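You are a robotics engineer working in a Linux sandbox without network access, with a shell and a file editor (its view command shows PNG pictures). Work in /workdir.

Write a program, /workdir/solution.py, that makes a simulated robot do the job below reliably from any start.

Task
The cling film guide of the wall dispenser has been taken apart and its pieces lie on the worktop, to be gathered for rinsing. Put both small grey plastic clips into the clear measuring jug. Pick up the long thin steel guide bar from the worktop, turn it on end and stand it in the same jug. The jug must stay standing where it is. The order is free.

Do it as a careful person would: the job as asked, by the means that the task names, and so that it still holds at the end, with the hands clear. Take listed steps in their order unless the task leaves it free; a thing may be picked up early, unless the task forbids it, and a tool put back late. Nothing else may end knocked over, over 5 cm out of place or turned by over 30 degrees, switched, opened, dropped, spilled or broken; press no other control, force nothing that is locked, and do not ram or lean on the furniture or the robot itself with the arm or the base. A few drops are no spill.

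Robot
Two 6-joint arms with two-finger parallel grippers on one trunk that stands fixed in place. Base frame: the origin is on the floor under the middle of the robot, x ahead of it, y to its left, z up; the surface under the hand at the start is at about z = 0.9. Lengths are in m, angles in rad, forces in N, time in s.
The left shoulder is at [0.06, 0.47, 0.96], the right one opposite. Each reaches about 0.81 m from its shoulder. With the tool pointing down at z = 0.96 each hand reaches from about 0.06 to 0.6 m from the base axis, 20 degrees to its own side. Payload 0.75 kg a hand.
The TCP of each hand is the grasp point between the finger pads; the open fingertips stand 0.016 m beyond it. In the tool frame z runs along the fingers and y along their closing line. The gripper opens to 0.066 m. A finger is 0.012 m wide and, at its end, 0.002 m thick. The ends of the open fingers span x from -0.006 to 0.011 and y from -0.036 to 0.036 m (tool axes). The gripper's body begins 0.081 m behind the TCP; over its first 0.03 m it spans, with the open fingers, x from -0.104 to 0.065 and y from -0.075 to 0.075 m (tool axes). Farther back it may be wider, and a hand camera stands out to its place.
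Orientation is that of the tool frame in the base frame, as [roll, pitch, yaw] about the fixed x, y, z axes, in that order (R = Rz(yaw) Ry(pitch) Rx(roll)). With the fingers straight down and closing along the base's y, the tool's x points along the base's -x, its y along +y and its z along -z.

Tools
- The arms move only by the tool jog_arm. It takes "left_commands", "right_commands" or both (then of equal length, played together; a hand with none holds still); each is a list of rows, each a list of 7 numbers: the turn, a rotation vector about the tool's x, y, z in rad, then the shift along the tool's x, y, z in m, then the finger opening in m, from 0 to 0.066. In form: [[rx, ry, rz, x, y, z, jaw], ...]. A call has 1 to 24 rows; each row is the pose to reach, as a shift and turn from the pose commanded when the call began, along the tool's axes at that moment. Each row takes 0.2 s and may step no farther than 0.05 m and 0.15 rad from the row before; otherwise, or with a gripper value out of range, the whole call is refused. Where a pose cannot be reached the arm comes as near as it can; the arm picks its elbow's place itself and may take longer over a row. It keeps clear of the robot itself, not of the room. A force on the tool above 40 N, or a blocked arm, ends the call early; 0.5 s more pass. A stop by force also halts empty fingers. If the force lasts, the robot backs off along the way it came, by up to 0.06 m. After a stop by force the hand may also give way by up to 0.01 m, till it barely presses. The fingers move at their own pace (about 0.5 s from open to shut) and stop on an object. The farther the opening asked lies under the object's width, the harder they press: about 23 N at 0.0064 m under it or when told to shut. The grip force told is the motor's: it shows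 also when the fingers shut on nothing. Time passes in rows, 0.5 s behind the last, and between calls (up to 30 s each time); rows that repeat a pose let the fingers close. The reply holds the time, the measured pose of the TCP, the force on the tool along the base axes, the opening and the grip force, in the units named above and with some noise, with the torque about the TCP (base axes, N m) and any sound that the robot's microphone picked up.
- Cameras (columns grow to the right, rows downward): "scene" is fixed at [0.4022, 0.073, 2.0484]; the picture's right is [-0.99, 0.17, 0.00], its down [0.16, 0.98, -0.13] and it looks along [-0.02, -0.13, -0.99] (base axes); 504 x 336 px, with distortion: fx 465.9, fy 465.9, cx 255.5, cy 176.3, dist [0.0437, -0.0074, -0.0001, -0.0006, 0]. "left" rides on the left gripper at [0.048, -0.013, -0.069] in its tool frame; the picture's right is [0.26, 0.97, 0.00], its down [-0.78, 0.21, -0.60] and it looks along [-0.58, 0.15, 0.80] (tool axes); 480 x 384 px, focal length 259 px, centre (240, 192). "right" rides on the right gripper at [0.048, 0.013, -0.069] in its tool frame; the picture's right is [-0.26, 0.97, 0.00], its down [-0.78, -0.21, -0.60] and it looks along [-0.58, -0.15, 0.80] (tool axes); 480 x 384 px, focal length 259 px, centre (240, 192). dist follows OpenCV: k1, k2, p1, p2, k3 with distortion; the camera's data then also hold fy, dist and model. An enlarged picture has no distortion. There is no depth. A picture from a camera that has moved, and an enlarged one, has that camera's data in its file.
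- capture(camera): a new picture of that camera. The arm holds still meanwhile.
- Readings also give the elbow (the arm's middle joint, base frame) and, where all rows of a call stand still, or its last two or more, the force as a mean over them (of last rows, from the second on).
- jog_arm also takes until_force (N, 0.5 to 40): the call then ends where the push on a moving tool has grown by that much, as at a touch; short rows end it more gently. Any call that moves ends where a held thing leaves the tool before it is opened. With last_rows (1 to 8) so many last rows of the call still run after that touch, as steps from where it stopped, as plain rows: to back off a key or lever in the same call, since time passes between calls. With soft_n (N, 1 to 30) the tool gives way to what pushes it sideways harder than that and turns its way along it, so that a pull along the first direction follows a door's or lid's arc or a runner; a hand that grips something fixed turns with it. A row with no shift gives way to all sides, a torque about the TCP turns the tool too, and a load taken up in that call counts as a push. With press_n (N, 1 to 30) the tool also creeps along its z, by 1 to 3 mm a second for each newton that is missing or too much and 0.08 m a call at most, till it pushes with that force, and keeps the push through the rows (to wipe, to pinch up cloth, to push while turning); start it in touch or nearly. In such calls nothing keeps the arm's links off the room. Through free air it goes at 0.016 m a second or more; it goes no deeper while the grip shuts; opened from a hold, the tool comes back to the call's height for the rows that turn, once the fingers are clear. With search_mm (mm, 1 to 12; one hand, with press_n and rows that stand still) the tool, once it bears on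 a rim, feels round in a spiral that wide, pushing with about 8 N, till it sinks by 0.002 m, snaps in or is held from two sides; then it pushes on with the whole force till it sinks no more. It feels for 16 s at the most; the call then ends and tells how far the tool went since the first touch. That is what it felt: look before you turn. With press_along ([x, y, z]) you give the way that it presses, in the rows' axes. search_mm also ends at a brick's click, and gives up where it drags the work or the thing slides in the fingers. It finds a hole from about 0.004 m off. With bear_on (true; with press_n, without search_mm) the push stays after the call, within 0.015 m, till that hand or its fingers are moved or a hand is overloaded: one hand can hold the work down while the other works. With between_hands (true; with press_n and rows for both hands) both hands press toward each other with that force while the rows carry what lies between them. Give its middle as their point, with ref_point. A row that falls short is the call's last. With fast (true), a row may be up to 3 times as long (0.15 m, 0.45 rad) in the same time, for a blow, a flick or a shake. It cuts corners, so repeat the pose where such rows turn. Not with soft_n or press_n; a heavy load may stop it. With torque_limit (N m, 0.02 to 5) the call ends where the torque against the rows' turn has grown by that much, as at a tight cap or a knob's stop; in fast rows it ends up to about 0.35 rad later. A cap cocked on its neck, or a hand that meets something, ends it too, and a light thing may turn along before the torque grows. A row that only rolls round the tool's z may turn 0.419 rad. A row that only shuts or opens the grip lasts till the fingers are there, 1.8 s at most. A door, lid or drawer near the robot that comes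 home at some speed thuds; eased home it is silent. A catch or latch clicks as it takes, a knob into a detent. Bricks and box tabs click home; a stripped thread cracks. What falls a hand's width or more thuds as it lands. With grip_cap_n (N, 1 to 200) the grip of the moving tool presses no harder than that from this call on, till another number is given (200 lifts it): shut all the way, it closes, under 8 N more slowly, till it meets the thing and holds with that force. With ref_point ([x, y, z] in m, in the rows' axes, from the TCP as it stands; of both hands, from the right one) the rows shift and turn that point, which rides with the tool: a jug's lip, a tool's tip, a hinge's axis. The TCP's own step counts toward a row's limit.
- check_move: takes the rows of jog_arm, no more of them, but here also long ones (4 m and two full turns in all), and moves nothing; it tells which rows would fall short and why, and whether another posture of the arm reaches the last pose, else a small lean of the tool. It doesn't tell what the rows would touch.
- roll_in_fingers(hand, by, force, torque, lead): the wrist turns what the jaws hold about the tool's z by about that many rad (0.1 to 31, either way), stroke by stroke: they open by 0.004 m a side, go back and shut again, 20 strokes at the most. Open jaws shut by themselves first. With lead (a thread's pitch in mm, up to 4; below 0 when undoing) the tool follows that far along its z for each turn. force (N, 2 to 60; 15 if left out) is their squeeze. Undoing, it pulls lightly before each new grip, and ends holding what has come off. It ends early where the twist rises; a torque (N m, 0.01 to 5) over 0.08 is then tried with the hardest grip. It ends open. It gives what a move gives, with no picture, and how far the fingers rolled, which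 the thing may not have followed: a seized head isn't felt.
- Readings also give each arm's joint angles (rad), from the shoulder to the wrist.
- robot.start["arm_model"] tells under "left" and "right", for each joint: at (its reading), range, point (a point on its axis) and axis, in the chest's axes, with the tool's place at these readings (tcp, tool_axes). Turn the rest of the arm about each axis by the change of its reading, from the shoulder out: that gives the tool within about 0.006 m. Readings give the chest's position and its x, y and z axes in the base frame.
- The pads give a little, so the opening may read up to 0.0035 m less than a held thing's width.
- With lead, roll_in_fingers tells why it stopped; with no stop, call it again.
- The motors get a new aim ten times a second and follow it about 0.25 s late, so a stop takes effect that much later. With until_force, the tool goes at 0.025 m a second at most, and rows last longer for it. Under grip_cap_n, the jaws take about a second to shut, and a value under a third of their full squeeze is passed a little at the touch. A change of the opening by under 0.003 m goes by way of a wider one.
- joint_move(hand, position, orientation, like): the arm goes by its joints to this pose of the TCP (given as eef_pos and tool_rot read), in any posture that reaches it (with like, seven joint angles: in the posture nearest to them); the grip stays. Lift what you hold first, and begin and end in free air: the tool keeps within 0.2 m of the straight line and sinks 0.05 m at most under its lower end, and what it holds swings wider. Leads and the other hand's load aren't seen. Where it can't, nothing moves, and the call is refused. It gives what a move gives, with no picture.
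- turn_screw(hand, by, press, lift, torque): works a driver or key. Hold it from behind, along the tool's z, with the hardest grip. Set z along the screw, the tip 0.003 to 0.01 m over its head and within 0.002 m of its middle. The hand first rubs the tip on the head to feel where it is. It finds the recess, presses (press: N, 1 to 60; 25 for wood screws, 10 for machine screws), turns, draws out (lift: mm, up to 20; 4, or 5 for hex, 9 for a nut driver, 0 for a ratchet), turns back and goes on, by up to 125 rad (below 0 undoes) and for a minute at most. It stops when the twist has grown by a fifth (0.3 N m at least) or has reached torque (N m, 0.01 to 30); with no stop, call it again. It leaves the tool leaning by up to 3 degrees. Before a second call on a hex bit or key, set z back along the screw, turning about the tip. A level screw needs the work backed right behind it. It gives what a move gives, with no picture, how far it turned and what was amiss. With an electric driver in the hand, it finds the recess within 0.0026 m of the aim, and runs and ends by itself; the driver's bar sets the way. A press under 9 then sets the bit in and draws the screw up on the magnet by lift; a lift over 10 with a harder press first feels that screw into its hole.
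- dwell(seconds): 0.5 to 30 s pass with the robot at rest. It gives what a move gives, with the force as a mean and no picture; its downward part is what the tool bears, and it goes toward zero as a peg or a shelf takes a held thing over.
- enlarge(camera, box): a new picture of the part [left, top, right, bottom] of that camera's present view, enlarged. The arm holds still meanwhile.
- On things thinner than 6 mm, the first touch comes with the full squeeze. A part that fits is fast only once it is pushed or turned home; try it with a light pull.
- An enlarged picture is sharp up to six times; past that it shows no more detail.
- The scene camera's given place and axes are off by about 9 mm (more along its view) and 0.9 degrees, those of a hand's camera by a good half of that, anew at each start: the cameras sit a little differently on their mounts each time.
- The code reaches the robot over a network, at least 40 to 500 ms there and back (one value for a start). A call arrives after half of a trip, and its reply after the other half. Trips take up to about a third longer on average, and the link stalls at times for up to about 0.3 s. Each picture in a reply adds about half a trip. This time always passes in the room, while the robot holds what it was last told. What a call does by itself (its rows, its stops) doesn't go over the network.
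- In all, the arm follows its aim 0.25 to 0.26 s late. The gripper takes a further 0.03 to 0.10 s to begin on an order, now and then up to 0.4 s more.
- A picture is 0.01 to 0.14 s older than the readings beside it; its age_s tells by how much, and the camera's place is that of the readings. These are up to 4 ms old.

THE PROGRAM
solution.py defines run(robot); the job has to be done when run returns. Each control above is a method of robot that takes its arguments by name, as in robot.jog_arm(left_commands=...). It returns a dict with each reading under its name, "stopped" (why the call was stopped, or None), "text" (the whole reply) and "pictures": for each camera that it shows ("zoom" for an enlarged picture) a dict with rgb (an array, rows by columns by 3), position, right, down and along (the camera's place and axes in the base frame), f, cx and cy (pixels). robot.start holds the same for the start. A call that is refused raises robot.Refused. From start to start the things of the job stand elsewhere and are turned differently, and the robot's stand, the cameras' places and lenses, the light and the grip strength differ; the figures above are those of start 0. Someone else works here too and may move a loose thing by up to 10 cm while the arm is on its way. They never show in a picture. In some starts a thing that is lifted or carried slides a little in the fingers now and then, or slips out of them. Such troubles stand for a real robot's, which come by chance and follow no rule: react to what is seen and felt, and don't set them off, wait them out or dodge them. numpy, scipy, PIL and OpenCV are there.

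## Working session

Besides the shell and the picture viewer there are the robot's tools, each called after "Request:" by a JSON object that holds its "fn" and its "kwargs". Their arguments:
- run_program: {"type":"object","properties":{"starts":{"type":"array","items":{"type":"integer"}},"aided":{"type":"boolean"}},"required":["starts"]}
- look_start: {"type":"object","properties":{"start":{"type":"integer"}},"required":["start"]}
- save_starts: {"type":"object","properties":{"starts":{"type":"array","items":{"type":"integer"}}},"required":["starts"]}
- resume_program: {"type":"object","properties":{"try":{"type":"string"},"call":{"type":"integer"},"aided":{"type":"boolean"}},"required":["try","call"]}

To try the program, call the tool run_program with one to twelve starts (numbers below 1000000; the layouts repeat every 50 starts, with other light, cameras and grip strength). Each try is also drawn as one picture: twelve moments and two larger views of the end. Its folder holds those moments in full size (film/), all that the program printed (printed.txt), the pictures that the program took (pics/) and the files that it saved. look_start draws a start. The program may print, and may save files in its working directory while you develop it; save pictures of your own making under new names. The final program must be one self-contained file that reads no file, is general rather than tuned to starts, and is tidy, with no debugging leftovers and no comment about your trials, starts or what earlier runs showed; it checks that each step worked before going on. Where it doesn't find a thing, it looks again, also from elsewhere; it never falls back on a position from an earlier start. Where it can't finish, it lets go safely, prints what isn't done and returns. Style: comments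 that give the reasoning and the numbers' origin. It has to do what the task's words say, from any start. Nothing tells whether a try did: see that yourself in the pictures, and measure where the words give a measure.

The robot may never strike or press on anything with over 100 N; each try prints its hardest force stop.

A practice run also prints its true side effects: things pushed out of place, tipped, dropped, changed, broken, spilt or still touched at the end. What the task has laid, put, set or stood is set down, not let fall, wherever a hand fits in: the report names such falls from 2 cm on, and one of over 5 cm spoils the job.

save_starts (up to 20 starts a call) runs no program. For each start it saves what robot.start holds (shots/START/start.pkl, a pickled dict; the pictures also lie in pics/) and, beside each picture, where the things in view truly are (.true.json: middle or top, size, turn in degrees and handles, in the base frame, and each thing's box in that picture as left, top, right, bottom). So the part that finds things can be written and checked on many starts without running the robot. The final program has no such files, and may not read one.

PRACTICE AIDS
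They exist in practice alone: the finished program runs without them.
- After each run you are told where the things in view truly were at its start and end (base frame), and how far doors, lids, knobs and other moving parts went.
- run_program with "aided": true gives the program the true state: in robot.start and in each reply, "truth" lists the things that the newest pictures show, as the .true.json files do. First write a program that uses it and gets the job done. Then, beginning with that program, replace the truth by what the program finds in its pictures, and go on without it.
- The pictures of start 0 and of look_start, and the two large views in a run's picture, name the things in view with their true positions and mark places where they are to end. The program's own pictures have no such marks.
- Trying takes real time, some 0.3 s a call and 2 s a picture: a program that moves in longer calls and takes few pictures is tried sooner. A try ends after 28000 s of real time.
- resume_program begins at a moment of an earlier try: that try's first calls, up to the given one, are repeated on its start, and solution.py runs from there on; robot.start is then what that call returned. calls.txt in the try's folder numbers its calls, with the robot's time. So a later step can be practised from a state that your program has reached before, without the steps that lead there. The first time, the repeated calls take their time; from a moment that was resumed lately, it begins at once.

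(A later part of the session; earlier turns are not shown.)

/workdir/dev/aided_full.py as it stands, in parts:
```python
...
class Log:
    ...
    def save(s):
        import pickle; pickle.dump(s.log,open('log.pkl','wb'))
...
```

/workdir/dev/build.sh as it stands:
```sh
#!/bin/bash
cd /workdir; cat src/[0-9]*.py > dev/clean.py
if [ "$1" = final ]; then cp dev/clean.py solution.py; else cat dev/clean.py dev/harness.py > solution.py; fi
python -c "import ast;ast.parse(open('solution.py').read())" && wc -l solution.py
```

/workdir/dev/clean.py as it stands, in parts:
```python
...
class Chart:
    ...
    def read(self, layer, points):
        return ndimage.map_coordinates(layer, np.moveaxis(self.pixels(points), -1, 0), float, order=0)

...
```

```bash
cd /workdir && grep -v "sight shift" runs/023_start103/notes.txt | cut -c1-200; echo; grep -h "TAKE\|LAY" runs/*_start3/notes.txt runs/*_start53/notes.txt 2>/dev/null | tail -12 | cut -c1-120; sed -n 1,40p dev/p7.py
```

```text
 10 SURVEY jug [546, 126] [11, 9] bar [409, 24] [13, 7] clips [[289, -5], [258, -194]] true [[277, -12, 907], [244, -201, 907]] shift [0, 0] in 0 standing False
 10 TAKE clip left [289, -5] [180.   0.   0.] 0.0 0.038 cost 0.2
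 17 sight SETBACK the left hand does not find the thing where it lay
 17 take SETBACK the left hand does not find the thing where it lay
 17 RECOVER
 30 SURVEY jug [546, 126] [11, 9] bar [409, 24] [13, 7] clips [[258, -194], [280, 55]] true [[269, 48, 907], [244, -201, 907]] shift [0, 0] in 0 standing False
 30 TAKE clip left [280, 55] [180.   0.   0.] 0.0 0.038 cost 0.1
 40   touch True over lowest 15
 45   width 0.0153
 45 RECOVER
 45 LAY_DOWN
 51   touch True over lowest 22
 65 SURVEY jug [542, 129] [7, 12] bar [404, 28] [9, 11] clips [[275, 59], [254, -191]] true [[268, 48, 907], [244, -201, 907]] shift [-4, 3] in 0 standing False
 65 TAKE clip left [275, 59] [180.   0.   0.] 0.0 0.038 cost 0.1
 74   touch True over lowest 15
 79   width 0.0153
 79 PUT_IN_JUG
 93   ! heard: thud
106 SURVEY jug [542, 129] [7, 12] bar [404, 26] [9, 9] clips [[254, -191]] true [[521, 103, 910], [244, -201, 907]] shift [-4, 3] in 1 standing False
106 TAKE bar left [404, 26] [ 0. 15. -8.] 0.03 0.038 cost 4.2
116   touch True over lowest 18
125   width 0.0126
125 RECOVER
125 LAY_DOWN
131   touch True over lowest 21
132   AT FLOOR foot(side,lat,z) [-304, 126, 4] rim r 7787 lean 89
146 SURVEY jug [542, 129] [7, 12] bar [402, 26] [10, 10] clips [[253, -190]] true [[521, 103, 910], [244, -201, 907]] shift [-4, 3] in 1 standing False
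146 TAKE bar right [402, 26] [180.  15.   0.] -0.03 0.038 cost 0.7
155   touch True over lowest 24
164   width 0.0128
164 STAND_IN_JUG
174   foot seen off [0, -1] true off [0, 0, 6]
187   touch True over lowest 18
188   AT FLOOR foot(side,lat,z) [-20, -16, 4] rim r 24 lean 15
203 SURVEY jug [541, 129] [6, 12] bar None None clips [[254, -191]] true [[520, 103, 910], [244, -201, 907]] shift [-4, 3] in 1 standing True

  8 TAKE clip left [297, -14] [ 0. 12.  0.] 0.0 0.038 cost 0.3
 23 TAKE clip left [361, -8] [180. -22.   0.] 0.0 0.038 cost 1.1
 63 TAKE clip right [267, -200] [0. 0. 0.] 0.0 0.038 cost 0.2
 83 LAY_DOWN
102 TAKE clip left [353, -36] [  0.  12. -10.] 0.0 0.038 cost 1.4
142 TAKE bar right [415, 10] [180.  15.   0.] -0.03 0.038 cost 0.7
  9 TAKE clip left [279, -19] [ 0. 12.  0.] 0.0 0.038 cost 0.5
 27 TAKE clip left [296, 54] [0. 0. 0.] 0.0 0.038 cost 0.1
 69 TAKE clip right [246, -193] [180.   0.   0.] 0.0 0.038 cost 0.2
 91 LAY_DOWN
110 TAKE clip left [306, -3] [ 0. 12.  0.] 0.0 0.038 cost 0.4
151 TAKE bar right [400, 20] [180.  15.   0.] -0.03 0.038 cost 0.7
# whole-job plan feasibility on true layouts, optionally pushed away from the robot
exec(open('dev/lib.py').read())
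class R: pass
def truth(s):
    T=json.load(open(f'shots/{s}/pics/000_scene.true.json')); T=T if isinstance(T,list) else T['things']
    jug,bar,clips=parse(T)
    for o in T:
        if 'sprung' in o['name'] and all(np.linalg.norm(c.middle-o['centre'])>0.015 for c in clips): clips.append(clip_at([*o['centre'][:2],LYING],np.radians(o.get('yaw') or 0)))
    return jug,bar,clips
def plan(s,dx=0.0,rng=None):
    r=R(); r.start=pickle.load(open('shots/%d/start.pkl'%s,'rb')); job=Job(r); room=job.room
    room.jug,job.bar,job.clips=truth(s); room.eye=r.start['pictures']['scene']['position']
    if dx is None: dx=max(0,min(0.69-room.jug.foot[0],0.46-job.bar.middle[0]))
    room.jug.foot[0]+=dx
    for t in job.clips+[job.bar]: t.middle[0]+=dx
    job.take_stock(); room.front=job.bar.middle[0]; out=[]; cur={}
    def take(arm,grasp,thing):
        job.tried.append((thing.middle,arm,grasp)); cur['t']=thing; room.front=min(room.front,thing.middle[0]); out.append('%s%s p%d c%.1f'%('B' if thing is job.bar else 'c',arm.name[0],round(grasp.pitch/DEG),grasp.cost))
    def lay(arm,place):
        out[-1]+=' LAY%s'%mm(place.middle)[:2]
        if cur['t'] is job.bar: job.bar=place
        else: job.clips[job.clips.index(cur['t'])]=place
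    def put(arm):
        job.clips.remove(cur['t']); job.in_jug+=1; job.dropped_in+=1; x=clip_release(arm,room); out[-1]+=' h%d'%mm((x[2][0]+x[2][1]@PAD)[2]-RIM)
    def stand(arm): g=job.tried[-1][2]; p=g.pose(job.bar); x=bar_stand(arm,upright(job.bar.in_tool(p)),room,arm.solve(p)); out[-1]+=' st%.1f slant%d'%(x[0],round(x[1][2]/DEG)); job.bar=None; room.standing=bar_in(room.jug,bearing(arm.shoulder-room.jug.foot))
    job.take,job.lay_down,job.put_in_jug,job.stand_in_jug,job.search=take,lay,put,stand,lambda f:None
    t0=time.time(); j=mm(room.jug.foot)[:2]
    for _ in range(8):
        if not job.step(): break
        job.take_stock()
    print(s,'dx %.2f'%dx,j,' | '.join(out),'%.0fs'%(time.time()-t0),'' if not job.clips and job.bar is None else '<<<<< LEFT %s %s'%([mm(c.middle)[:2] for c in job.clips],job.bar and mm(job.bar.ends())),flush=True)
if __name__=='__main__':
    for s in eval(sys.argv[1]): plan(s,eval(sys.argv[2]))
```

```bash
cd /workdir && dev/build.sh final && grep -c "harness\|inject\|truth" solution.py; tail -14 solution.py; md5sum solution.py
```

```text
1563 solution.py
0
        if arm.load is not None:
            places = free_places(arm.load, self.room, self.room.front, UP * TOP)
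            self.lay_down(arm, next(reachable(arm, arm.grasp, arm.load, self.room, places), arm.source))


def run(robot):
    job = Job(robot)
    try:
        job.work()
    except (Setback, robot.Refused) as trouble:
        print("setback:", trouble)
        job.recover()
    left = job.undone()
    print("not done: " + "; ".join(left) if left else "done: both clips and the bar are in the jug")
ae9bc1b6cfd9be64302d6394059be6ce  solution.py
```

Request:
{"fn": "run_program", "kwargs": {"starts": [40,41,42,43,44,45,46,47,48,49]}}

```text
start 40: the program ran to its end; ended at 176 s after 154 calls; force stops 0; side effects: none; picture: runs/024_start40/film.png
truly, at the start (base frame, m): film clip middle [0.396, 0.093, 0.907], turned -9.0 degrees; measuring jug middle [0.559, 0.01, 0.972], turned 41.0 degrees; film clip middle [0.263, -0.056, 0.907], turned 102.0 degrees; guide bar middle [0.36, 0.06, 0.907], turned -90.0 degrees; lid middle [0.59, 0.55, 0.959], turned -84.0 degrees; food box middle [0.59, 0.55, 0.93], turned -84.0 degrees; bread roll middle [0.59, 0.37, 0.923]; tomato middle [0.63, -0.46, 0.931], turned -90.0 degrees; side plate middle [0.62, -0.47, 0.91], turned -70.0 degrees; cherry tomato middle [0.61, -0.268, 0.922], turned -90.0 degrees; cherry tomato middle [0.594, -0.241, 0.922], turned -10.0 degrees; cereal bowl middle [0.61, -0.25, 0.934], turned -90.0 degrees
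truly, at the end (base frame, m): film clip middle [0.54, -0.006, 0.91], turned 37.0 degrees; measuring jug middle [0.557, 0.011, 0.972], turned 42.0 degrees; film clip middle [0.518, 0.009, 0.915], turned 0.0 degrees; guide bar middle [0.492, 0.019, 1.058], turned -19.0 degrees; lid middle [0.59, 0.55, 0.959], turned -84.0 degrees; food box middle [0.59, 0.55, 0.93], turned -84.0 degrees; bread roll middle [0.59, 0.37, 0.923]; tomato middle [0.63, -0.46, 0.931], turned -90.0 degrees; side plate middle [0.62, -0.47, 0.91], turned -70.0 degrees; cherry tomato middle [0.61, -0.268, 0.922], turned -90.0 degrees
truly, parts that move: film clip's sprung half turns from -6 (shut) to 28 (open) degrees: -6 at the start, -6 to -6 on the way, -6 at the end; film clip's sprung half turns from -6 (shut) to 28 (open) degrees: -6 at the start, -6 to -6 on the way, -6 at the end; film clip's sprung half turns from -6 (shut) to 28 (open) degrees: -6.1 at the start, -6.1 to -6.1 on the way, -6.1 at the end; film clip's sprung half turns from -6 (shut) to 28 (open) degrees: -6.1 at the start, -6.1 to -6.1 on the way, -6.1 at the end; film clip's sprung half turns from -6 (shut) to 28 (open) degrees: -6.1 at the start, -6.1 to -6.1 on the way, -6.1 at the end; film clip's sprung half turns from -6 (shut) to 28 (open) degrees: -6.1 at the start, -6.1 to -6.1 on the way, -6.1 at the end; dispenser lid turns from 0 (shut) to 102 (open) degrees: 101.7 at the start, 101.7 to 101.7 on the way, 101.7 at the end; film clip's sprung half turns from -6 (shut) to 28 (open) degrees: -6.1 at the start, -6.1 to -6.1 on the way, -6.1 at the end
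done: both clips and the bar are in the jug

start 41: the program ran to its end; ended at 233 s after 150 calls; force stops 0; side effects: none; picture: runs/024_start41/film.png
truly, at the start (base frame, m): film clip middle [0.291, 0.113, 0.907], turned 140.0 degrees; measuring jug middle [0.517, 0.007, 0.972], turned -151.0 degrees; film clip middle [0.241, -0.132, 0.907], turned 151.0 degrees; guide bar middle [0.36, 0.06, 0.907], turned -90.0 degrees; lid middle [0.59, 0.55, 0.959], turned -84.0 degrees; food box middle [0.59, 0.55, 0.93], turned -84.0 degrees; bread roll middle [0.59, 0.37, 0.923]; tomato middle [0.63, -0.46, 0.931], turned -90.0 degrees; side plate middle [0.62, -0.47, 0.91], turned -70.0 degrees; film clip's sprung half middle [0.246, -0.124, 0.908], turned to -6.0 degrees (shut -6.0, open 28.0); film clip's sprung half middle [0.297, 0.12, 0.908], turned to -6.0 degrees (shut -6.0, open 28.0); cherry tomato middle [0.61, -0.268, 0.922], turned -90.0 degrees; cherry tomato middle [0.594, -0.241, 0.922], turned -10.0 degrees; cereal bowl middle [0.61, -0.25, 0.934], turned -90.0 degrees
truly, at the end (base frame, m): film clip middle [0.51, 0.031, 0.908], turned 51.0 degrees; measuring jug middle [0.518, 0.006, 0.972], turned -151.0 degrees; film clip middle [0.55, 0.022, 0.912], turned -91.0 degrees; guide bar middle [0.476, 0.03, 1.058], turned -21.0 degrees; lid middle [0.59, 0.55, 0.959], turned -84.0 degrees; food box middle [0.59, 0.55, 0.93], turned -84.0 degrees; bread roll middle [0.59, 0.37, 0.923]; tomato middle [0.63, -0.46, 0.931], turned -90.0 degrees; side plate middle [0.62, -0.47, 0.91], turned -70.0 degrees; cherry tomato middle [0.61, -0.268, 0.922], turned -90.0 degrees; cherry tomato middle [0.594, -0.241, 0.922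], turned -10.0 degrees; cereal bowl middle [0.61, -0.25, 0.934], turned -90.0 degrees
truly, parts that move: film clip's sprung half turns from -6 (shut) to 28 (open) degrees: -6 at the start, -6 to -6 on the way, -6 at the end; film clip's sprung half turns from -6 (shut) to 28 (open) degrees: -6 at the start, -6 to -6 on the way, -6 at the end; top right kitchen unit drawer slides from 0 (shut) to 575 (open) mm: 0 at the start, 0 to 0 on the way, 0 at the end; film clip's sprung half turns from -6 (shut) to 28 (open) degrees: -6.1 at the start, -6.1 to -6.1 on the way, -6.1 at the end; film clip's sprung half turns from -6 (shut) to 28 (open) degrees: -6.1 at the start, -6.1 to -6.1 on the way, -6.1 at the end; film clip's sprung half turns from -6 (shut) to 28 (open) degrees: -6.1 at the start, -6.1 to -6.1 on the way, -6.1 at the end; film clip's sprung half turns from -6 (shut) to 28 (open) degrees: -6.1 at the start, -6.1 to -6.1 on the way, -6.1 at the end; film clip's sprung half turns from -6 (shut) to 28 (open) degrees: -6.1 at the start, -6.1 to -6.1 on the way, -6.1 at the end
done: both clips and the bar are in the jug

start 42: the program ran to its end; ended at 211 s after 173 calls; force stops 0; side effects: none; picture: runs/024_start42/film.png
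truly, at the start (base frame, m): film clip middle [0.31, 0.179, 0.907], turned 99.0 degrees; measuring jug middle [0.601, 0.035, 0.972], turned 134.0 degrees; film clip middle [0.349, -0.001, 0.907], turned -88.0 degrees; guide bar middle [0.416, -0.029, 0.907], turned 88.0 degrees; film clip's sprung half middle [0.319, 0.18, 0.908], turned to -6.0 degrees (shut -6.0, open 28.0); lid middle [0.64, 0.45, 0.959], turned -84.0 degrees; food box middle [0.64, 0.45, 0.93], turned -84.0 degrees; cherry tomato middle [0.644, -0.341, 0.922], turned -10.0 degrees; cherry tomato middle [0.66, -0.368, 0.922], turned -90.0 degrees; cereal bowl middle [0.66, -0.35, 0.934], turned -90.0 degrees
truly, at the end (base frame, m): measuring jug middle [0.601, 0.035, 0.972], turned 134.0 degrees; guide bar middle [0.588, 0.076, 1.058], turned 114.0 degrees; lid middle [0.64, 0.45, 0.959], turned -84.0 degrees; cherry tomato middle [0.644, -0.341, 0.922], turned -10.0 degrees; cherry tomato middle [0.66, -0.368, 0.922], turned -90.0 degrees; cereal bowl middle [0.66, -0.35, 0.934], turned -90.0 degrees
truly, parts that move: film clip's sprung half turns from -6 (shut) to 28 (open) degrees: -6 at the start, -6 to -6 on the way, -6 at the end; film clip's sprung half turns from -6 (shut) to 28 (open) degrees: -6 at the start, -6 to -6 on the way, -6 at the end; film clip's sprung half turns from -6 (shut) to 28 (open) degrees: -6 at the start, -6 to -6 on the way, -6 at the end; top left kitchen unit drawer slides from 0 (shut) to 575 (open) mm: 0 at the start, 0 to 0 on the way, 0 at the end; top right kitchen unit drawer slides from 0 (shut) to 575 (open) mm: 0 at the start, 0 to 0 on the way, 0 at the end; film clip's sprung half turns from -6 (shut) to 28 (open) degrees: -6.1 at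 the start, -6.1 to -6.1 on the way, -6.1 at the end; film clip's sprung half turns from -6 (shut) to 28 (open) degrees: -6.1 at the start, -6.1 to -6.1 on the way, -6.1 at the end; film clip's sprung half turns from -6 (shut) to 28 (open) degrees: -6.1 at the start, -6.1 to -6.1 on the way, -6.1 at the end
setback: the hand and the scene camera disagree about a clip's place
done: both clips and the bar are in the jug

start 43: the program ran to its end; ended at 227 s after 154 calls; force stops 0; side effects: none; picture: runs/024_start43/film.png
truly, at the start (base frame, m): film clip middle [0.268, 0.157, 0.907], turned -51.0 degrees; measuring jug middle [0.49, -0.018, 0.972], turned -174.0 degrees; film clip middle [0.323, -0.024, 0.907], turned -156.0 degrees; guide bar middle [0.37, 0.009, 0.907], turned 89.0 degrees; lid middle [0.59, 0.45, 0.959], turned -84.0 degrees; food box middle [0.59, 0.45, 0.93], turned -84.0 degrees; cherry tomato middle [0.594, -0.341, 0.922], turned -10.0 degrees; cherry tomato middle [0.61, -0.368, 0.922], turned -90.0 degrees; cereal bowl middle [0.61, -0.35, 0.934], turned -90.0 degrees; film clip's sprung half middle [0.261, 0.151, 0.908], turned to -6.0 degrees (shut -6.0, open 28.0); tomato middle [0.63, -0.56, 0.931], turned -90.0 degrees; side plate middle [0.62, -0.57, 0.91], turned -70.0 degrees; bread roll middle [0.59, 0.27, 0.923]; cherry tomato middle [0.626, -0.341, 0.922], turned -50.0 degrees
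truly, at the end (base frame, m): film clip middle [0.487, 0.002, 0.91], turned 33.0 degrees; measuring jug middle [0.491, -0.018, 0.972], turned -174.0 degrees; film clip middle [0.512, 0.003, 0.911], turned 36.0 degrees; guide bar middle [0.451, 0.002, 1.059], turned 157.0 degrees; lid middle [0.59, 0.45, 0.959], turned -84.0 degrees; cherry tomato middle [0.594, -0.341, 0.922], turned -10.0 degrees; cherry tomato middle [0.61, -0.368, 0.922], turned -90.0 degrees; cereal bowl middle [0.61, -0.35, 0.934], turned -90.0 degrees; tomato middle [0.63, -0.56, 0.931], turned -90.0 degrees; side plate middle [0.62, -0.57, 0.91], turned -70.0 degrees; cherry tomato middle [0.626, -0.341, 0.922], turned -50.0 degrees; bread roll middle [0.59, 0.27, 0.923]
truly, parts that move: film clip's sprung half turns from -6 (shut) to 28 (open) degrees: -6 at the start, -6 to -6 on the way, -6 at the end; film clip's sprung half turns from -6 (shut) to 28 (open) degrees: -6 at the start, -6 to -6 on the way, -6 at the end; film clip's sprung half turns from -6 (shut) to 28 (open) degrees: -6 at the start, -6 to -6 on the way, -6 at the end; film clip's sprung half turns from -6 (shut) to 28 (open) degrees: -6 at the start, -6 to -6 on the way, -6 at the end; film clip's sprung half turns from -6 (shut) to 28 (open) degrees: -6 at the start, -6 to -6 on the way, -6 at the end; film clip's sprung half turns from -6 (shut) to 28 (open) degrees: -6 at the start, -6 to -6 on the way, -6 at the end; film clip's sprung half turns from -6 (shut) to 28 (open) degrees: -6 at the start, -6 to -6 on the way, -6 at the end; film clip's sprung half turns from -6 (shut) to 28 (open) degrees: -6 at the start, -6 to -6 on the way, -6 at the end
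setback: the left hand does not find the thing where it lay
done: both clips and the bar are in the jug

start 44: the program ran to its end; ended at 413 s after 244 calls; force stops 0; side effects: none; picture: runs/024_start44/film.png
truly, at the start (base frame, m): film clip middle [0.354, 0.126, 0.907], turned 138.0 degrees; measuring jug middle [0.597, -0.148, 0.972], turned -155.0 degrees; film clip middle [0.291, -0.081, 0.907], turned -68.0 degrees; guide bar middle [0.431, -0.091, 0.907], turned 102.0 degrees; lid middle [0.64, 0.4, 0.959], turned -84.0 degrees; food box middle [0.64, 0.4, 0.93], turned -84.0 degrees; film clip's sprung half middle [0.361, 0.133, 0.908], turned to -6.0 degrees (shut -6.0, open 28.0); cherry tomato middle [0.644, -0.391, 0.922], turned -10.0 degrees; cereal bowl middle [0.66, -0.4, 0.934], turned -90.0 degrees; cherry tomato middle [0.66, -0.418, 0.922], turned -90.0 degrees
truly, at the end (base frame, m): film clip middle [0.628, -0.168, 0.91], turned 36.0 degrees; measuring jug middle [0.597, -0.148, 0.972], turned -155.0 degrees; film clip middle [0.575, -0.141, 0.912], turned -117.0 degrees; guide bar middle [0.554, -0.15, 1.058], turned 7.0 degrees; cherry tomato middle [0.644, -0.391, 0.922], turned -10.0 degrees; cereal bowl middle [0.66, -0.4, 0.934], turned -90.0 degrees; cherry tomato middle [0.66, -0.418, 0.922], turned -90.0 degrees
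truly, parts that move: film clip's sprung half turns from -6 (shut) to 28 (open) degrees: -6 at the start, -6 to -6 on the way, -6 at the end; film clip's sprung half turns from -6 (shut) to 28 (open) degrees: -6 at the start, -6 to -6 on the way, -6 at the end; film clip's sprung half turns from -6 (shut) to 28 (open) degrees: -6 at the start, -6 to -6 on the way, -6 at the end; top right kitchen unit drawer slides from 0 (shut) to 575 (open) mm: 0 at the start, 0 to 0 on the way, 0 at the end; film clip's sprung half turns from -6 (shut) to 28 (open) degrees: -6 at the start, -6 to -6 on the way, -6 at the end; second right kitchen unit drawer slides from 0 (shut) to 575 (open) mm: 0 at the start, 0 to 0 on the way, 0 at the end; film clip's sprung half turns from -6 (shut) to 28 (open) degrees: -6.1 at the start, -6.1 to -6.1 on the way, -6.1 at the end; film clip's sprung half turns from -6 (shut) to 28 (open) degrees: -6.1 at the start, -6.1 to -6.1 on the way, -6.1 at the end
setback: the right hand does not find the thing where it lay
setback: the hand and the scene camera disagree about a clip's place
done: both clips and the bar are in the jug

start 45: the program ran to its end; ended at 200 s after 153 calls; force stops 0; side effects: none; picture: runs/024_start45/film.png
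truly, at the start (base frame, m): film clip middle [0.296, -0.082, 0.907], turned -29.0 degrees; measuring jug middle [0.515, -0.016, 0.972], turned 17.0 degrees; film clip middle [0.268, -0.195, 0.907], turned -91.0 degrees; guide bar middle [0.36, -0.04, 0.907], turned -90.0 degrees; lid middle [0.59, 0.45, 0.959], turned -84.0 degrees; food box middle [0.59, 0.45, 0.93], turned -84.0 degrees; cherry tomato middle [0.594, -0.341, 0.922], turned -10.0 degrees; cherry tomato middle [0.61, -0.368, 0.922], turned -90.0 degrees; cereal bowl middle [0.61, -0.35, 0.934], turned -90.0 degrees; tomato middle [0.63, -0.56, 0.931], turned -90.0 degrees; side plate middle [0.62, -0.57, 0.91], turned -70.0 degrees; bread roll middle [0.59, 0.27, 0.923]; cherry tomato middle [0.626, -0.341, 0.922], turned -50.0 degrees
truly, at the end (base frame, m): film clip middle [0.498, -0.028, 0.91], turned -37.0 degrees; measuring jug middle [0.515, -0.016, 0.972], turned 17.0 degrees; film clip middle [0.495, 0.011, 0.912], turned -93.0 degrees; guide bar middle [0.439, -0.04, 1.053], turned -156.0 degrees; lid middle [0.59, 0.45, 0.959], turned -84.0 degrees; food box middle [0.59, 0.45, 0.93], turned -84.0 degrees; cherry tomato middle [0.594, -0.341, 0.922], turned -10.0 degrees; cherry tomato middle [0.61, -0.368, 0.922], turned -90.0 degrees; cereal bowl middle [0.61, -0.35, 0.934], turned -90.0 degrees; tomato middle [0.63, -0.56, 0.931], turned -90.0 degrees; side plate middle [0.62, -0.57, 0.91], turned -70.0 degrees; bread roll middle [0.59, 0.27, 0.923]; cherry tomato middle [0.626, -0.341, 0.922], turned -50.0 degrees
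truly, parts that move: film clip's sprung half turns from -6 (shut) to 28 (open) degrees: -6 at the start, -6.1 to -6 on the way, -6 at the end; film clip's sprung half turns from -6 (shut) to 28 (open) degrees: -6 at the start, -6 to -6 on the way, -6 at the end; film clip's sprung half turns from -6 (shut) to 28 (open) degrees: -6 at the start, -6 to -6 on the way, -6 at the end; film clip's sprung half turns from -6 (shut) to 28 (open) degrees: -6 at the start, -6 to -6 on the way, -6 at the end; film clip's sprung half turns from -6 (shut) to 28 (open) degrees: -6.1 at the start, -6.1 to -6.1 on the way, -6.1 at the end; film clip's sprung half turns from -6 (shut) to 28 (open) degrees: -6.1 at the start, -6.1 to -6.1 on the way, -6.1 at the end; film clip's sprung half turns from -6 (shut) to 28 (open) degrees: -6.1 at the start, -6.1 to -6.1 on the way, -6.1 at the end; film clip's sprung half turns from -6 (shut) to 28 (open) degrees: -6.1 at the start, -6.1 to -6.1 on the way, -6.1 at the end
setback: the right hand does not find the thing where it lay
done: both clips and the bar are in the jug

start 46: the program ran to its end; ended at 237 s after 180 calls; force stops 0; side effects: jug was pushed out of place; picture: runs/024_start46/film.png
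truly, at the start (base frame, m): film clip middle [0.287, -0.04, 0.907], turned -43.0 degrees; measuring jug middle [0.609, -0.201, 0.972], turned -143.0 degrees; film clip middle [0.289, -0.246, 0.907], turned -93.0 degrees; guide bar middle [0.453, -0.114, 0.907], turned 85.0 degrees; film clip's sprung half middle [0.279, -0.246, 0.908], turned to -6.0 degrees (shut -6.0, open 28.0); lid middle [0.64, 0.4, 0.959], turned -84.0 degrees; film clip's sprung half middle [0.28, -0.047, 0.908], turned to -6.0 degrees (shut -6.0, open 28.0); food box middle [0.64, 0.4, 0.93], turned -84.0 degrees
truly, at the end (base frame, m): measuring jug middle [0.672, -0.199, 0.972], turned -143.0 degrees; film clip middle [0.702, -0.217, 0.91], turned -3.0 degrees; guide bar middle [0.627, -0.186, 1.058], turned -3.0 degrees; lid middle [0.64, 0.4, 0.959], turned -84.0 degrees; food box middle [0.64, 0.4, 0.93], turned -84.0 degrees; cherry tomato middle [0.644, -0.391, 0.922], turned -10.0 degrees; cereal bowl middle [0.66, -0.4, 0.934], turned -90.0 degrees; cherry tomato middle [0.66, -0.419, 0.922], turned -90.0 degrees
truly, parts that move: film clip's sprung half turns from -6 (shut) to 28 (open) degrees: -6 at the start, -6 to -6 on the way, -6 at the end; film clip's sprung half turns from -6 (shut) to 28 (open) degrees: -6 at the start, -6 to -6 on the way, -6 at the end; film clip's sprung half turns from -6 (shut) to 28 (open) degrees: -6 at the start, -6.1 to -6 on the way, -6 at the end; top right kitchen unit drawer slides from 0 (shut) to 575 (open) mm: 0 at the start, 0 to 0 on the way, 0 at the end; second right kitchen unit drawer slides from 0 (shut) to 575 (open) mm: 0 at the start, 0 to 0 on the way, 0 at the end; film clip's sprung half turns from -6 (shut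) to 28 (open) degrees: -6.1 at the start, -6.1 to -6.1 on the way, -6.1 at the end; film clip's sprung half turns from -6 (shut) to 28 (open) degrees: -6.1 at the start, -6.1 to -6.1 on the way, -6.1 at the end; film clip's sprung half turns from -6 (shut) to 28 (open) degrees: -6.1 at the start, -6.1 to -6.1 on the way, -6.1 at the end
setback: the hand and the scene camera disagree about a clip's place
done: both clips and the bar are in the jug

start 47: the program ran to its end; ended at 384 s after 239 calls; force stops 0; side effects: none; picture: runs/024_start47/film.png
truly, at the start (base frame, m): film clip middle [0.461, 0.116, 0.907], turned -2.0 degrees; measuring jug middle [0.601, 0.089, 0.972], turned 169.0 degrees; film clip middle [0.311, -0.248, 0.907], turned 22.0 degrees; guide bar middle [0.397, -0.087, 0.907], turned -87.0 degrees; film clip's sprung half middle [0.314, -0.257, 0.908], turned to -6.0 degrees (shut -6.0, open 28.0); lid middle [0.64, 0.45, 0.959], turned -84.0 degrees; food box middle [0.64, 0.45, 0.93], turned -84.0 degrees; cherry tomato middle [0.644, -0.341, 0.922], turned -10.0 degrees; cereal bowl middle [0.66, -0.35, 0.934], turned -90.0 degrees; cherry tomato middle [0.66, -0.368, 0.922], turned -90.0 degrees
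truly, at the end (base frame, m): measuring jug middle [0.601, 0.089, 0.972], turned 170.0 degrees; guide bar middle [0.559, 0.098, 1.059], turned -20.0 degrees; lid middle [0.64, 0.45, 0.959], turned -84.0 degrees; food box middle [0.64, 0.45, 0.93], turned -84.0 degrees; cherry tomato middle [0.644, -0.341, 0.922], turned -10.0 degrees
truly, parts that move: film clip's sprung half turns from -6 (shut) to 28 (open) degrees: -6 at the start, -6.1 to -6 on the way, -6 at the end; film clip's sprung half turns from -6 (shut) to 28 (open) degrees: -6 at the start, -6 to -6 on the way, -6 at the end; film clip's sprung half turns from -6 (shut) to 28 (open) degrees: -6 at the start, -6 to -6 on the way, -6 at the end; top left kitchen unit drawer slides from 0 (shut) to 575 (open) mm: 0 at the start, 0 to 0 on the way, 0 at the end; lunch box catch turns from 0 (shut) to 90 (open) degrees: 0 at the start, 0 to 0 on the way, 0 at the end; film clip's sprung half turns from -6 (shut) to 28 (open) degrees: -6.1 at the start, -6.1 to -6.1 on the way, -6.1 at the end; film clip's sprung half turns from -6 (shut) to 28 (open) degrees: -6.1 at the start, -6.1 to -6.1 on the way, -6.1 at the end; film clip's sprung half turns from -6 (shut) to 28 (open) degrees: -6.1 at the start, -6.1 to -6.1 on the way, -6.1 at the end
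setback: the hand and the scene camera disagree about a clip's place
setback: the right hand does not find the thing where it lay
done: both clips and the bar are in the jug

start 48: the program ran to its end; ended at 275 s after 171 calls; force stops 0; side effects: none; picture: runs/024_start48/film.png
truly, at the start (base frame, m): film clip middle [0.461, 0.001, 0.907], turned -1.0 degrees; measuring jug middle [0.551, -0.092, 0.972], turned -178.0 degrees; film clip middle [0.366, -0.15, 0.907], turned 35.0 degrees; guide bar middle [0.411, -0.079, 0.907], turned -87.0 degrees; lid middle [0.64, 0.45, 0.959], turned -84.0 degrees; film clip's sprung half middle [0.372, -0.158, 0.908], turned to -6.0 degrees (shut -6.0, open 28.0); food box middle [0.64, 0.45, 0.93], turned -84.0 degrees; cherry tomato middle [0.644, -0.341, 0.922], turned -10.0 degrees; cherry tomato middle [0.66, -0.368, 0.922], turned -90.0 degrees; cereal bowl middle [0.66, -0.35, 0.934], turned -90.0 degrees
truly, at the end (base frame, m): film clip middle [0.537, -0.086, 0.915], turned 76.0 degrees; measuring jug middle [0.552, -0.092, 0.972], turned -178.0 degrees; film clip middle [0.551, -0.091, 0.912], turned -81.0 degrees; guide bar middle [0.513, -0.11, 1.059], turned -168.0 degrees; lid middle [0.64, 0.45, 0.959], turned -84.0 degrees; food box middle [0.64, 0.45, 0.93], turned -84.0 degrees; cherry tomato middle [0.644, -0.341, 0.922], turned -10.0 degrees; cherry tomato middle [0.66, -0.368, 0.922], turned -90.0 degrees; cereal bowl middle [0.66, -0.35, 0.934], turned -90.0 degrees
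truly, parts that move: film clip's sprung half turns from -6 (shut) to 28 (open) degrees: -6 at the start, -6 to -6 on the way, -6 at the end; film clip's sprung half turns from -6 (shut) to 28 (open) degrees: -6 at the start, -6 to -6 on the way, -6 at the end; film clip's sprung half turns from -6 (shut) to 28 (open) degrees: -6 at the start, -6 to -6 on the way, -6 at the end; film clip's sprung half turns from -6 (shut) to 28 (open) degrees: -6 at the start, -6 to -6 on the way, -6 at the end; film clip's sprung half turns from -6 (shut) to 28 (open) degrees: -6.1 at the start, -6.1 to -6.1 on the way, -6.1 at the end; film clip's sprung half turns from -6 (shut) to 28 (open) degrees: -6.1 at the start, -6.1 to -6.1 on the way, -6.1 at the end; film clip's sprung half turns from -6 (shut) to 28 (open) degrees: -6.1 at the start, -6.1 to -6.1 on the way, -6.1 at the end; film clip's sprung half turns from -6 (shut) to 28 (open) degrees: -6.1 at the start, -6.1 to -6.1 on the way, -6.1 at the end
setback: the right hand does not find the thing where it lay
done: both clips and the bar are in the jug

start 49: the program ran to its end; ended at 208 s after 145 calls; force stops 0; side effects: none; picture: runs/024_start49/film.png
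truly, at the start (base frame, m): film clip middle [0.339, 0.132, 0.907], turned -47.0 degrees; measuring jug middle [0.602, -0.07, 0.972], turned -55.0 degrees; film clip middle [0.334, -0.031, 0.907], turned 91.0 degrees; guide bar middle [0.42, -0.049, 0.907], turned -79.0 degrees; lid middle [0.64, 0.4, 0.959], turned -84.0 degrees; food box middle [0.64, 0.4, 0.93], turned -84.0 degrees; cherry tomato middle [0.644, -0.391, 0.922], turned -10.0 degrees; film clip's sprung half middle [0.332, 0.125, 0.908], turned to -6.0 degrees (shut -6.0, open 28.0); cereal bowl middle [0.66, -0.4, 0.934], turned -90.0 degrees; cherry tomato middle [0.66, -0.418, 0.922], turned -90.0 degrees
truly, at the end (base frame, m): film clip middle [0.599, -0.068, 0.912], turned 143.0 degrees; measuring jug middle [0.6, -0.071, 0.972], turned -55.0 degrees; guide bar middle [0.539, -0.077, 1.058], turned -164.0 degrees; lid middle [0.64, 0.4, 0.959], turned -84.0 degrees; cherry tomato middle [0.644, -0.391, 0.922], turned -10.0 degrees; cereal bowl middle [0.66, -0.4, 0.934], turned -90.0 degrees; cherry tomato middle [0.66, -0.418, 0.922], turned -90.0 degrees
truly, parts that move: film clip's sprung half turns from -6 (shut) to 28 (open) degrees: -6 at the start, -6 to -6 on the way, -6 at the end; film clip's sprung half turns from -6 (shut) to 28 (open) degrees: -6 at the start, -6 to -6 on the way, -6 at the end; film clip's sprung half turns from -6 (shut) to 28 (open) degrees: -6 at the start, -6 to -6 on the way, -6 at the end; top right kitchen unit drawer slides from 0 (shut) to 575 (open) mm: 0 at the start, 0 to 0 on the way, 0 at the end; film clip's sprung half turns from -6 (shut) to 28 (open) degrees: -6.1 at the start, -6.1 to -6.1 on the way, -6.1 at the end; film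 clip's sprung half turns from -6 (shut) to 28 (open) degrees: -6.1 at the start, -6.1 to -6.1 on the way, -6.1 at the end; film clip's sprung half turns from -6 (shut) to 28 (open) degrees: -6.1 at the start, -6.1 to -6.1 on the way, -6.1 at the end; film clip's sprung half turns from -6 (shut) to 28 (open) degrees: -6.1 at the start, -6.1 to -6.1 on the way, -6.1 at the end
done: both clips and the bar are in the jug
```

View /workdir/runs/024_start46/film.png

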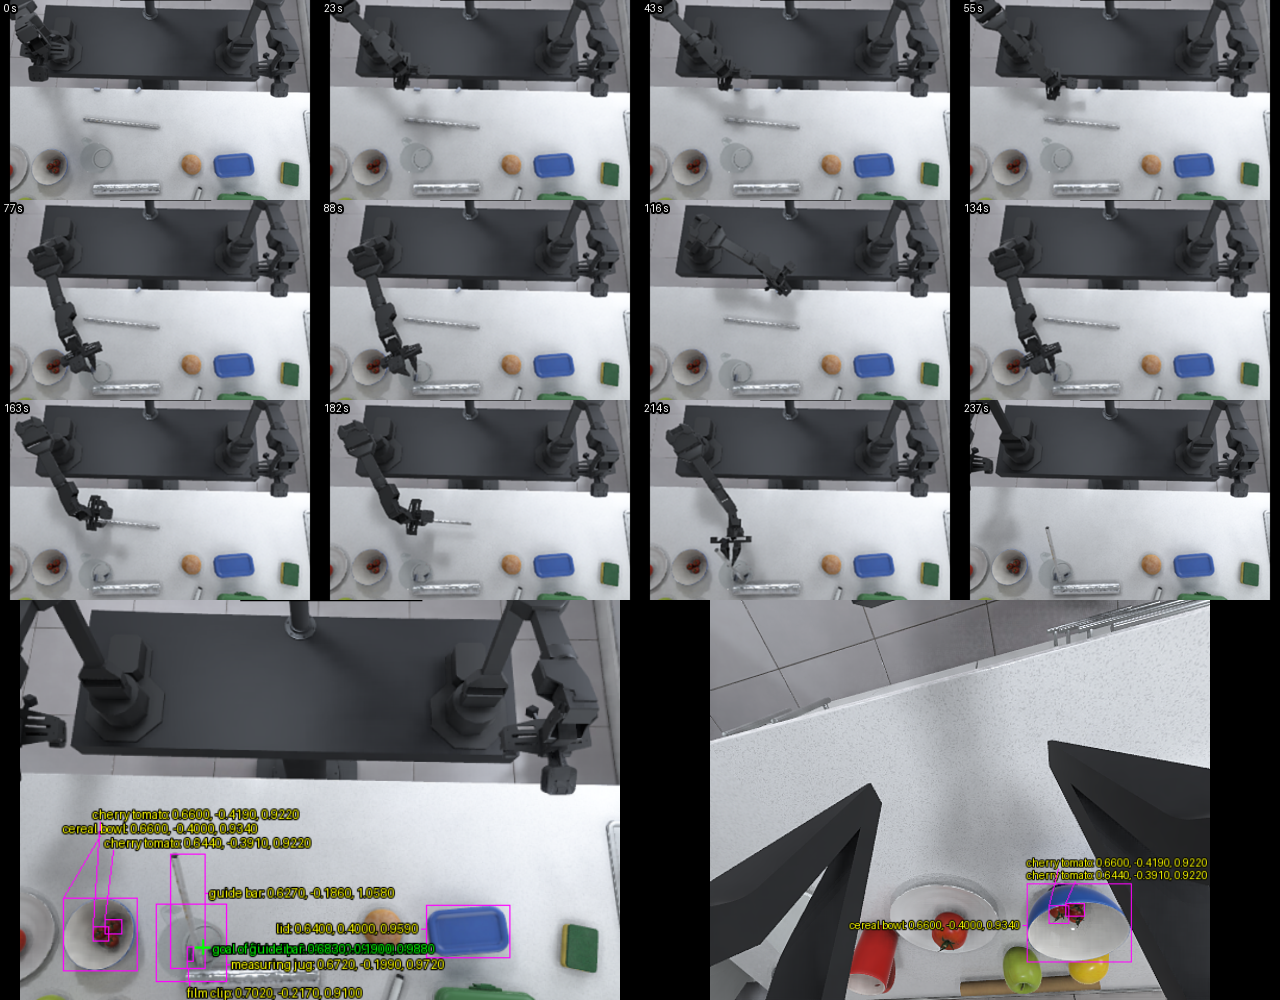

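```bash
cd /workdir && ls runs/024_start46 runs/024_start46/film; ls runs/024_start46/pics | grep png | tr '\n' ' '; echo; wc runs/024_start46/calls.txt; head -c 1500 runs/024_start46/calls.txt
```

```text
runs/024_start46:
calls.txt
film
film.png
pics
printed.txt
solution.py

runs/024_start46/film:
00_0s.png
01_23s.png
02_43s.png
03_55s.png
04_77s.png
05_88s.png
06_116s.png
07_134s.png
08_163s.png
09_182s.png
10_214s.png
11_237s.png
000_left.png 000_right.png 000_scene.png 002_zoom.png 003_zoom.png 004_zoom.png 005_zoom.png 006_zoom.png 007_zoom.png 008_zoom.png 011_right.png 016_right.png 022_zoom.png 023_zoom.png 024_zoom.png 025_zoom.png 026_zoom.png 027_zoom.png 028_zoom.png 029_zoom.png 030_zoom.png 031_zoom.png 032_zoom.png 033_zoom.png 035_zoom.png 036_zoom.png 039_right.png 042_right.png 050_right.png 056_zoom.png 057_zoom.png 058_zoom.png 065_zoom.png 066_zoom.png 067_zoom.png 072_zoom.png 073_zoom.png 074_zoom.png 080_zoom.png 081_zoom.png 082_zoom.png 091_zoom.png 092_zoom.png 093_zoom.png 094_zoom.png 095_zoom.png 096_zoom.png 097_zoom.png 100_right.png 105_right.png 110_right.png 116_zoom.png 117_zoom.png 118_zoom.png 122_zoom.png 123_zoom.png 124_zoom.png 130_zoom.png 131_zoom.png 132_zoom.png 140_zoom.png 141_zoom.png 142_zoom.png 143_zoom.png 144_zoom.png 145_zoom.png 146_zoom.png 149_right.png 151_right.png 157_right.png 158_zoom.png 159_zoom.png 160_zoom.png 166_zoom.png 167_zoom.png 168_zoom.png 173_zoom.png 174_zoom.png 175_zoom.png 177_zoom.png 178_zoom.png 179_zoom.png 200_zoom.png 201_zoom.png 202_zoom.png 203_zoom.png 204_zoom.png 205_zoom.png 206_zoom.png 
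 180  720 3400 runs/024_start46/calls.txt
1 2.3 s jog_arm
2 2.6 s enlarge
3 2.9 s enlarge
4 3.3 s enlarge
5 3.6 s enlarge
6 4.0 s enlarge
7 4.3 s enlarge
8 4.7 s enlarge
9 14.6 s jog_arm
10 14.8 s capture
11 16.2 s jog_arm
12 17.2 s jog_arm
13 18.2 s jog_arm
14 19.2 s jog_arm
15 19.5 s capture
16 22.8 s jog_arm
17 26.6 s jog_arm
18 28.1 s jog_arm
19 28.4 s enlarge
20 28.8 s enlarge
21 29.1 s enlarge
22 29.5 s enlarge
23 29.9 s enlarge
24 30.2 s enlarge
25 30.6 s enlarge
26 32.0 s enlarge
27 32.3 s enlarge
28 32.7 s enlarge
29 33.0 s enlarge
30 33.4 s enlarge
31 33.8 s enlarge
32 34.1 s enlarge
33 43.1 s jog_arm
34 43.3 s capture
35 44.6 s jog_arm
36 45.6 s jog_arm
37 45.8 s capture
38 48.3 s jog_arm
39 50.6 s jog_arm
40 53.0 s jog_arm
41 55.4 s jog_arm
42 57.7 s jog_arm
43 57.9 s capture
44 59.1 s jog_arm
45 60.9 s jog_arm
46 63.2 s jog_arm
47 64.2 s jog_arm
48 64.5 s enlarge
49 64.8 s enlarge
50 65.2 s enlarge
51 70.1 s jog_arm
52 71.1 s jog_arm
53 72.1 s jog_arm
54 73.0 s jog_arm
55 74.0 s jog_arm
56 74.2 s enlarge
57 74.6 s enlarge
58 75.0 s enlarge
59 77.3 s jog_arm
60 78.3 s jog_arm
61 79.2 s jog_arm
62 79.5 s enlarge
63 79.8 s enlarge
64 80.2 s enlarge
65 82.1 s jog_arm
66 83.1 s jog_arm
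67 84.1 s jog_arm
68 85.0 s jog_arm
69 85.3 s enlarge
70 85.6 s enlarge
71 86.0 s enlarge
72 88.3 s jog_arm
73 89.3 s jog_arm
74 90.3 s jog_arm
75 91.3 s jog_arm
76 95.3 s jog_arm
77 96.9 s jog_arm
78 97.1 s enlarge
79 97.5 s enlarge
80 97.8 s enlarge
81 98.2 s enlarge
82 98.6 s enlarge
83 99.0 s enlarge
84 99.3 s enlarge
85 10
```

```bash
cd /workdir && python - <<'E'
from PIL import Image, ImageDraw
import json
d='runs/024_start46/pics/'
names=['056','057','058','065','066','067','072','073','074']
ims=[Image.open(d+n+'_zoom.png').convert('RGB') for n in names]
print([i.size for i in ims])
W,H=504,336
m=Image.new('RGB',(3*W,3*H))
for k,(i,n) in enumerate(zip(ims,names)):
    i=i.resize((W,H)); ImageDraw.Draw(i).text((5,5),n,fill=(255,0,0)); m.paste(i,(k%3*W,k//3*H))
m.save('dev/m.png')
print(open(d+'056_zoom.json').read()[:600])
E
cat runs/024_start46/printed.txt
```

```text
[(504, 332), (504, 332), (504, 332), (504, 332), (504, 332), (504, 332), (504, 332), (504, 332), (504, 332)]
{"position": [0.6505, 0.0729, 2.0556], "right": [-0.0246, 0.9997, 0.0], "down": [0.9662, 0.0238, -0.2566], "along": [-0.2565, -0.0063, -0.9665], "f": 394.9, "cx": 255.0, "cy": 173.7, "age_s": 0.071}
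setback: the hand and the scene camera disagree about a clip's place
done: both clips and the bar are in the jug
```

View /workdir/dev/m.png

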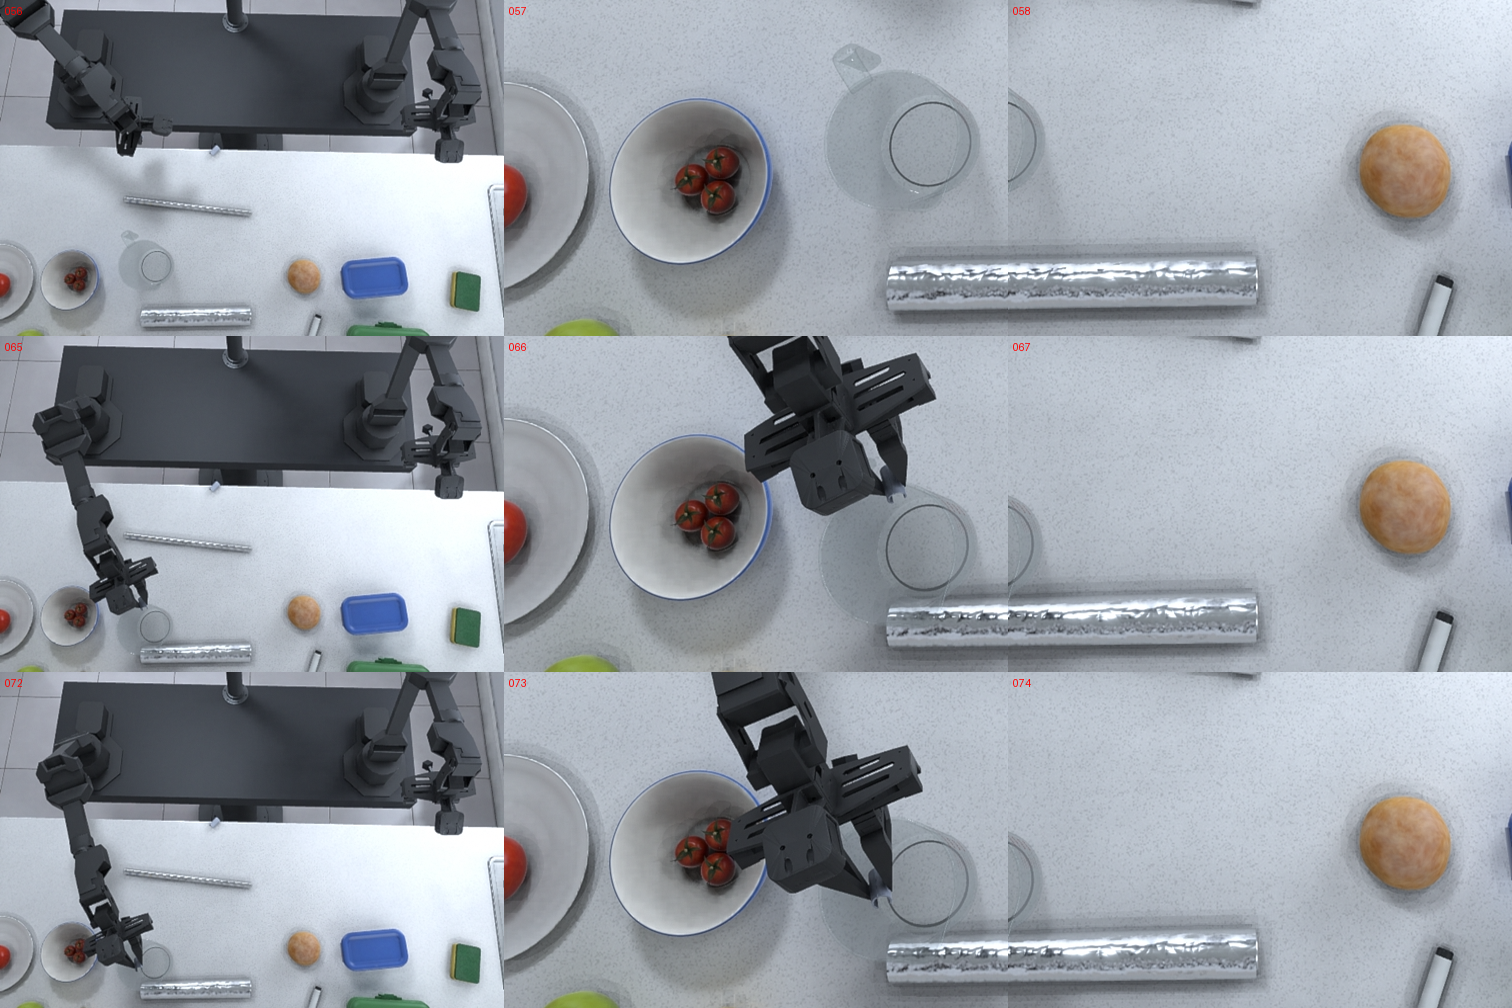

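```bash
cd /workdir && cp solution.py dev/final_v1.py && cat > dev/probe46.py <<'E'

# ---- probe: resume just before the swing; replay the same planned route one row at a time
def run(robot):
    import pickle
    print({k:v for k,v in robot.start.items() if k.startswith('right')})
    print(list(robot.start.keys()))
E
dev/build.sh; cat dev/lib.py | head -30; cat dev/calls.py
```

```text
1652 solution.py
import sys,time; sys.path.insert(0,'/workdir/dev')
from util import *; from mont import montage
for f in sorted(glob.glob('/workdir/src/[0-9]*.py')): exec(compile(open(f).read(),f,'exec'))
def parse(T):
    jug=bar=None; clips=[]
    for o in T:
        y=np.radians(o.get('yaw',0)); c=np.array(o['centre'])
        if o['name']=='measuring jug': jug=Jug(c-0.0137*heading(y),[y])
        if o['name']=='guide bar': bar=bar_at(c,y)
        if o['name']=='film clip': clips.append(clip_at(c+0.0038*heading(y-np.pi/2),y))
    return jug,bar,clips
def dang(a,b,p=180): return (np.degrees(a-b)+p/2)%p-p/2
def mm(v): return np.round(1000*np.array(v)).astype(int).tolist()
RUNS=['010_start1','010_start2','010_start3','007_start4','010_start6','010_start7','010_start9','007_start10']
def old_chart(run):
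    L,P=run_pics(run); V=[View(pickle.load(open('shots/%s/start.pkl'%run.split('start')[1],'rb'))['pictures']['scene'])]; T={}
    for i,t,p,r,l in P:
        if t=='survey':
            V.append(View(p))
            for o in r['truth']: T[o['name'],tuple(o['centre'])]=o
    return Chart(V,(0.14,-0.56),(0.9,0.56)),parse(T.values())
def report(ch,T):
    jug,bar,clips=T; j=ch.jug(); s,m,y=ch.band(np.arange(0,180,1.5)*DEG,BAR_LENGTH,2.0,2,ch.seen); C=ch.clips()
    out='jug '+(str(mm(j.foot-jug.foot)[:2])+' h %s n%d'%(np.round([dang(j.handles,jug.handles[0],360).min(),dang(j.handles,jug.handles[0],360).max()]),len(j.handles)) if j and jug else 'NONE')
    out+=' bar %.2f %s %.1f'%(s,mm(m-bar.middle)[:2],dang(y,bearing(bar.axis))) if bar else ' nobar %.2f'%s
    for c in C:
        t=min(clips,key=lambda k:np.linalg.norm(k.middle-c.middle)); out+=' clip %s %.0f'%(mm(c.middle-t.middle)[:2],dang(bearing(c.axis),bearing(t.axis)))
    return out+('' if len(C)==len(clips) else '  <<<<< %d of %d'%(len(C),len(clips)))
def states(run):
    L,P=run_pics(run); S=pickle.load(open(f'/workdir/runs/{run}/state.pkl','rb'))
import pickle,sys,numpy as np
L=pickle.load(open(f'runs/{sys.argv[1]}/log.pkl','rb')); a,b=int(sys.argv[2]),int(sys.argv[3])
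for i,(n,k,r,tag) in list(enumerate(L))[a:b]:
    if n=='jog_arm':
        h='left' if 'left_commands' in k else 'right'; rows=k[h+'_commands']
        print(i,h[0],len(rows),np.round(np.array(rows[-1][3:])*1000,1).tolist(),r[h+'_eef_pos'],r[h+'_ft_force'],r[h+'_gripper_width'],(r['stopped'] or '')[:110],[l[:90] for l in r['text'].split('\n') if 'heard' in l or 'reach' in l] or '')
    else: print(i,n,tag)
```

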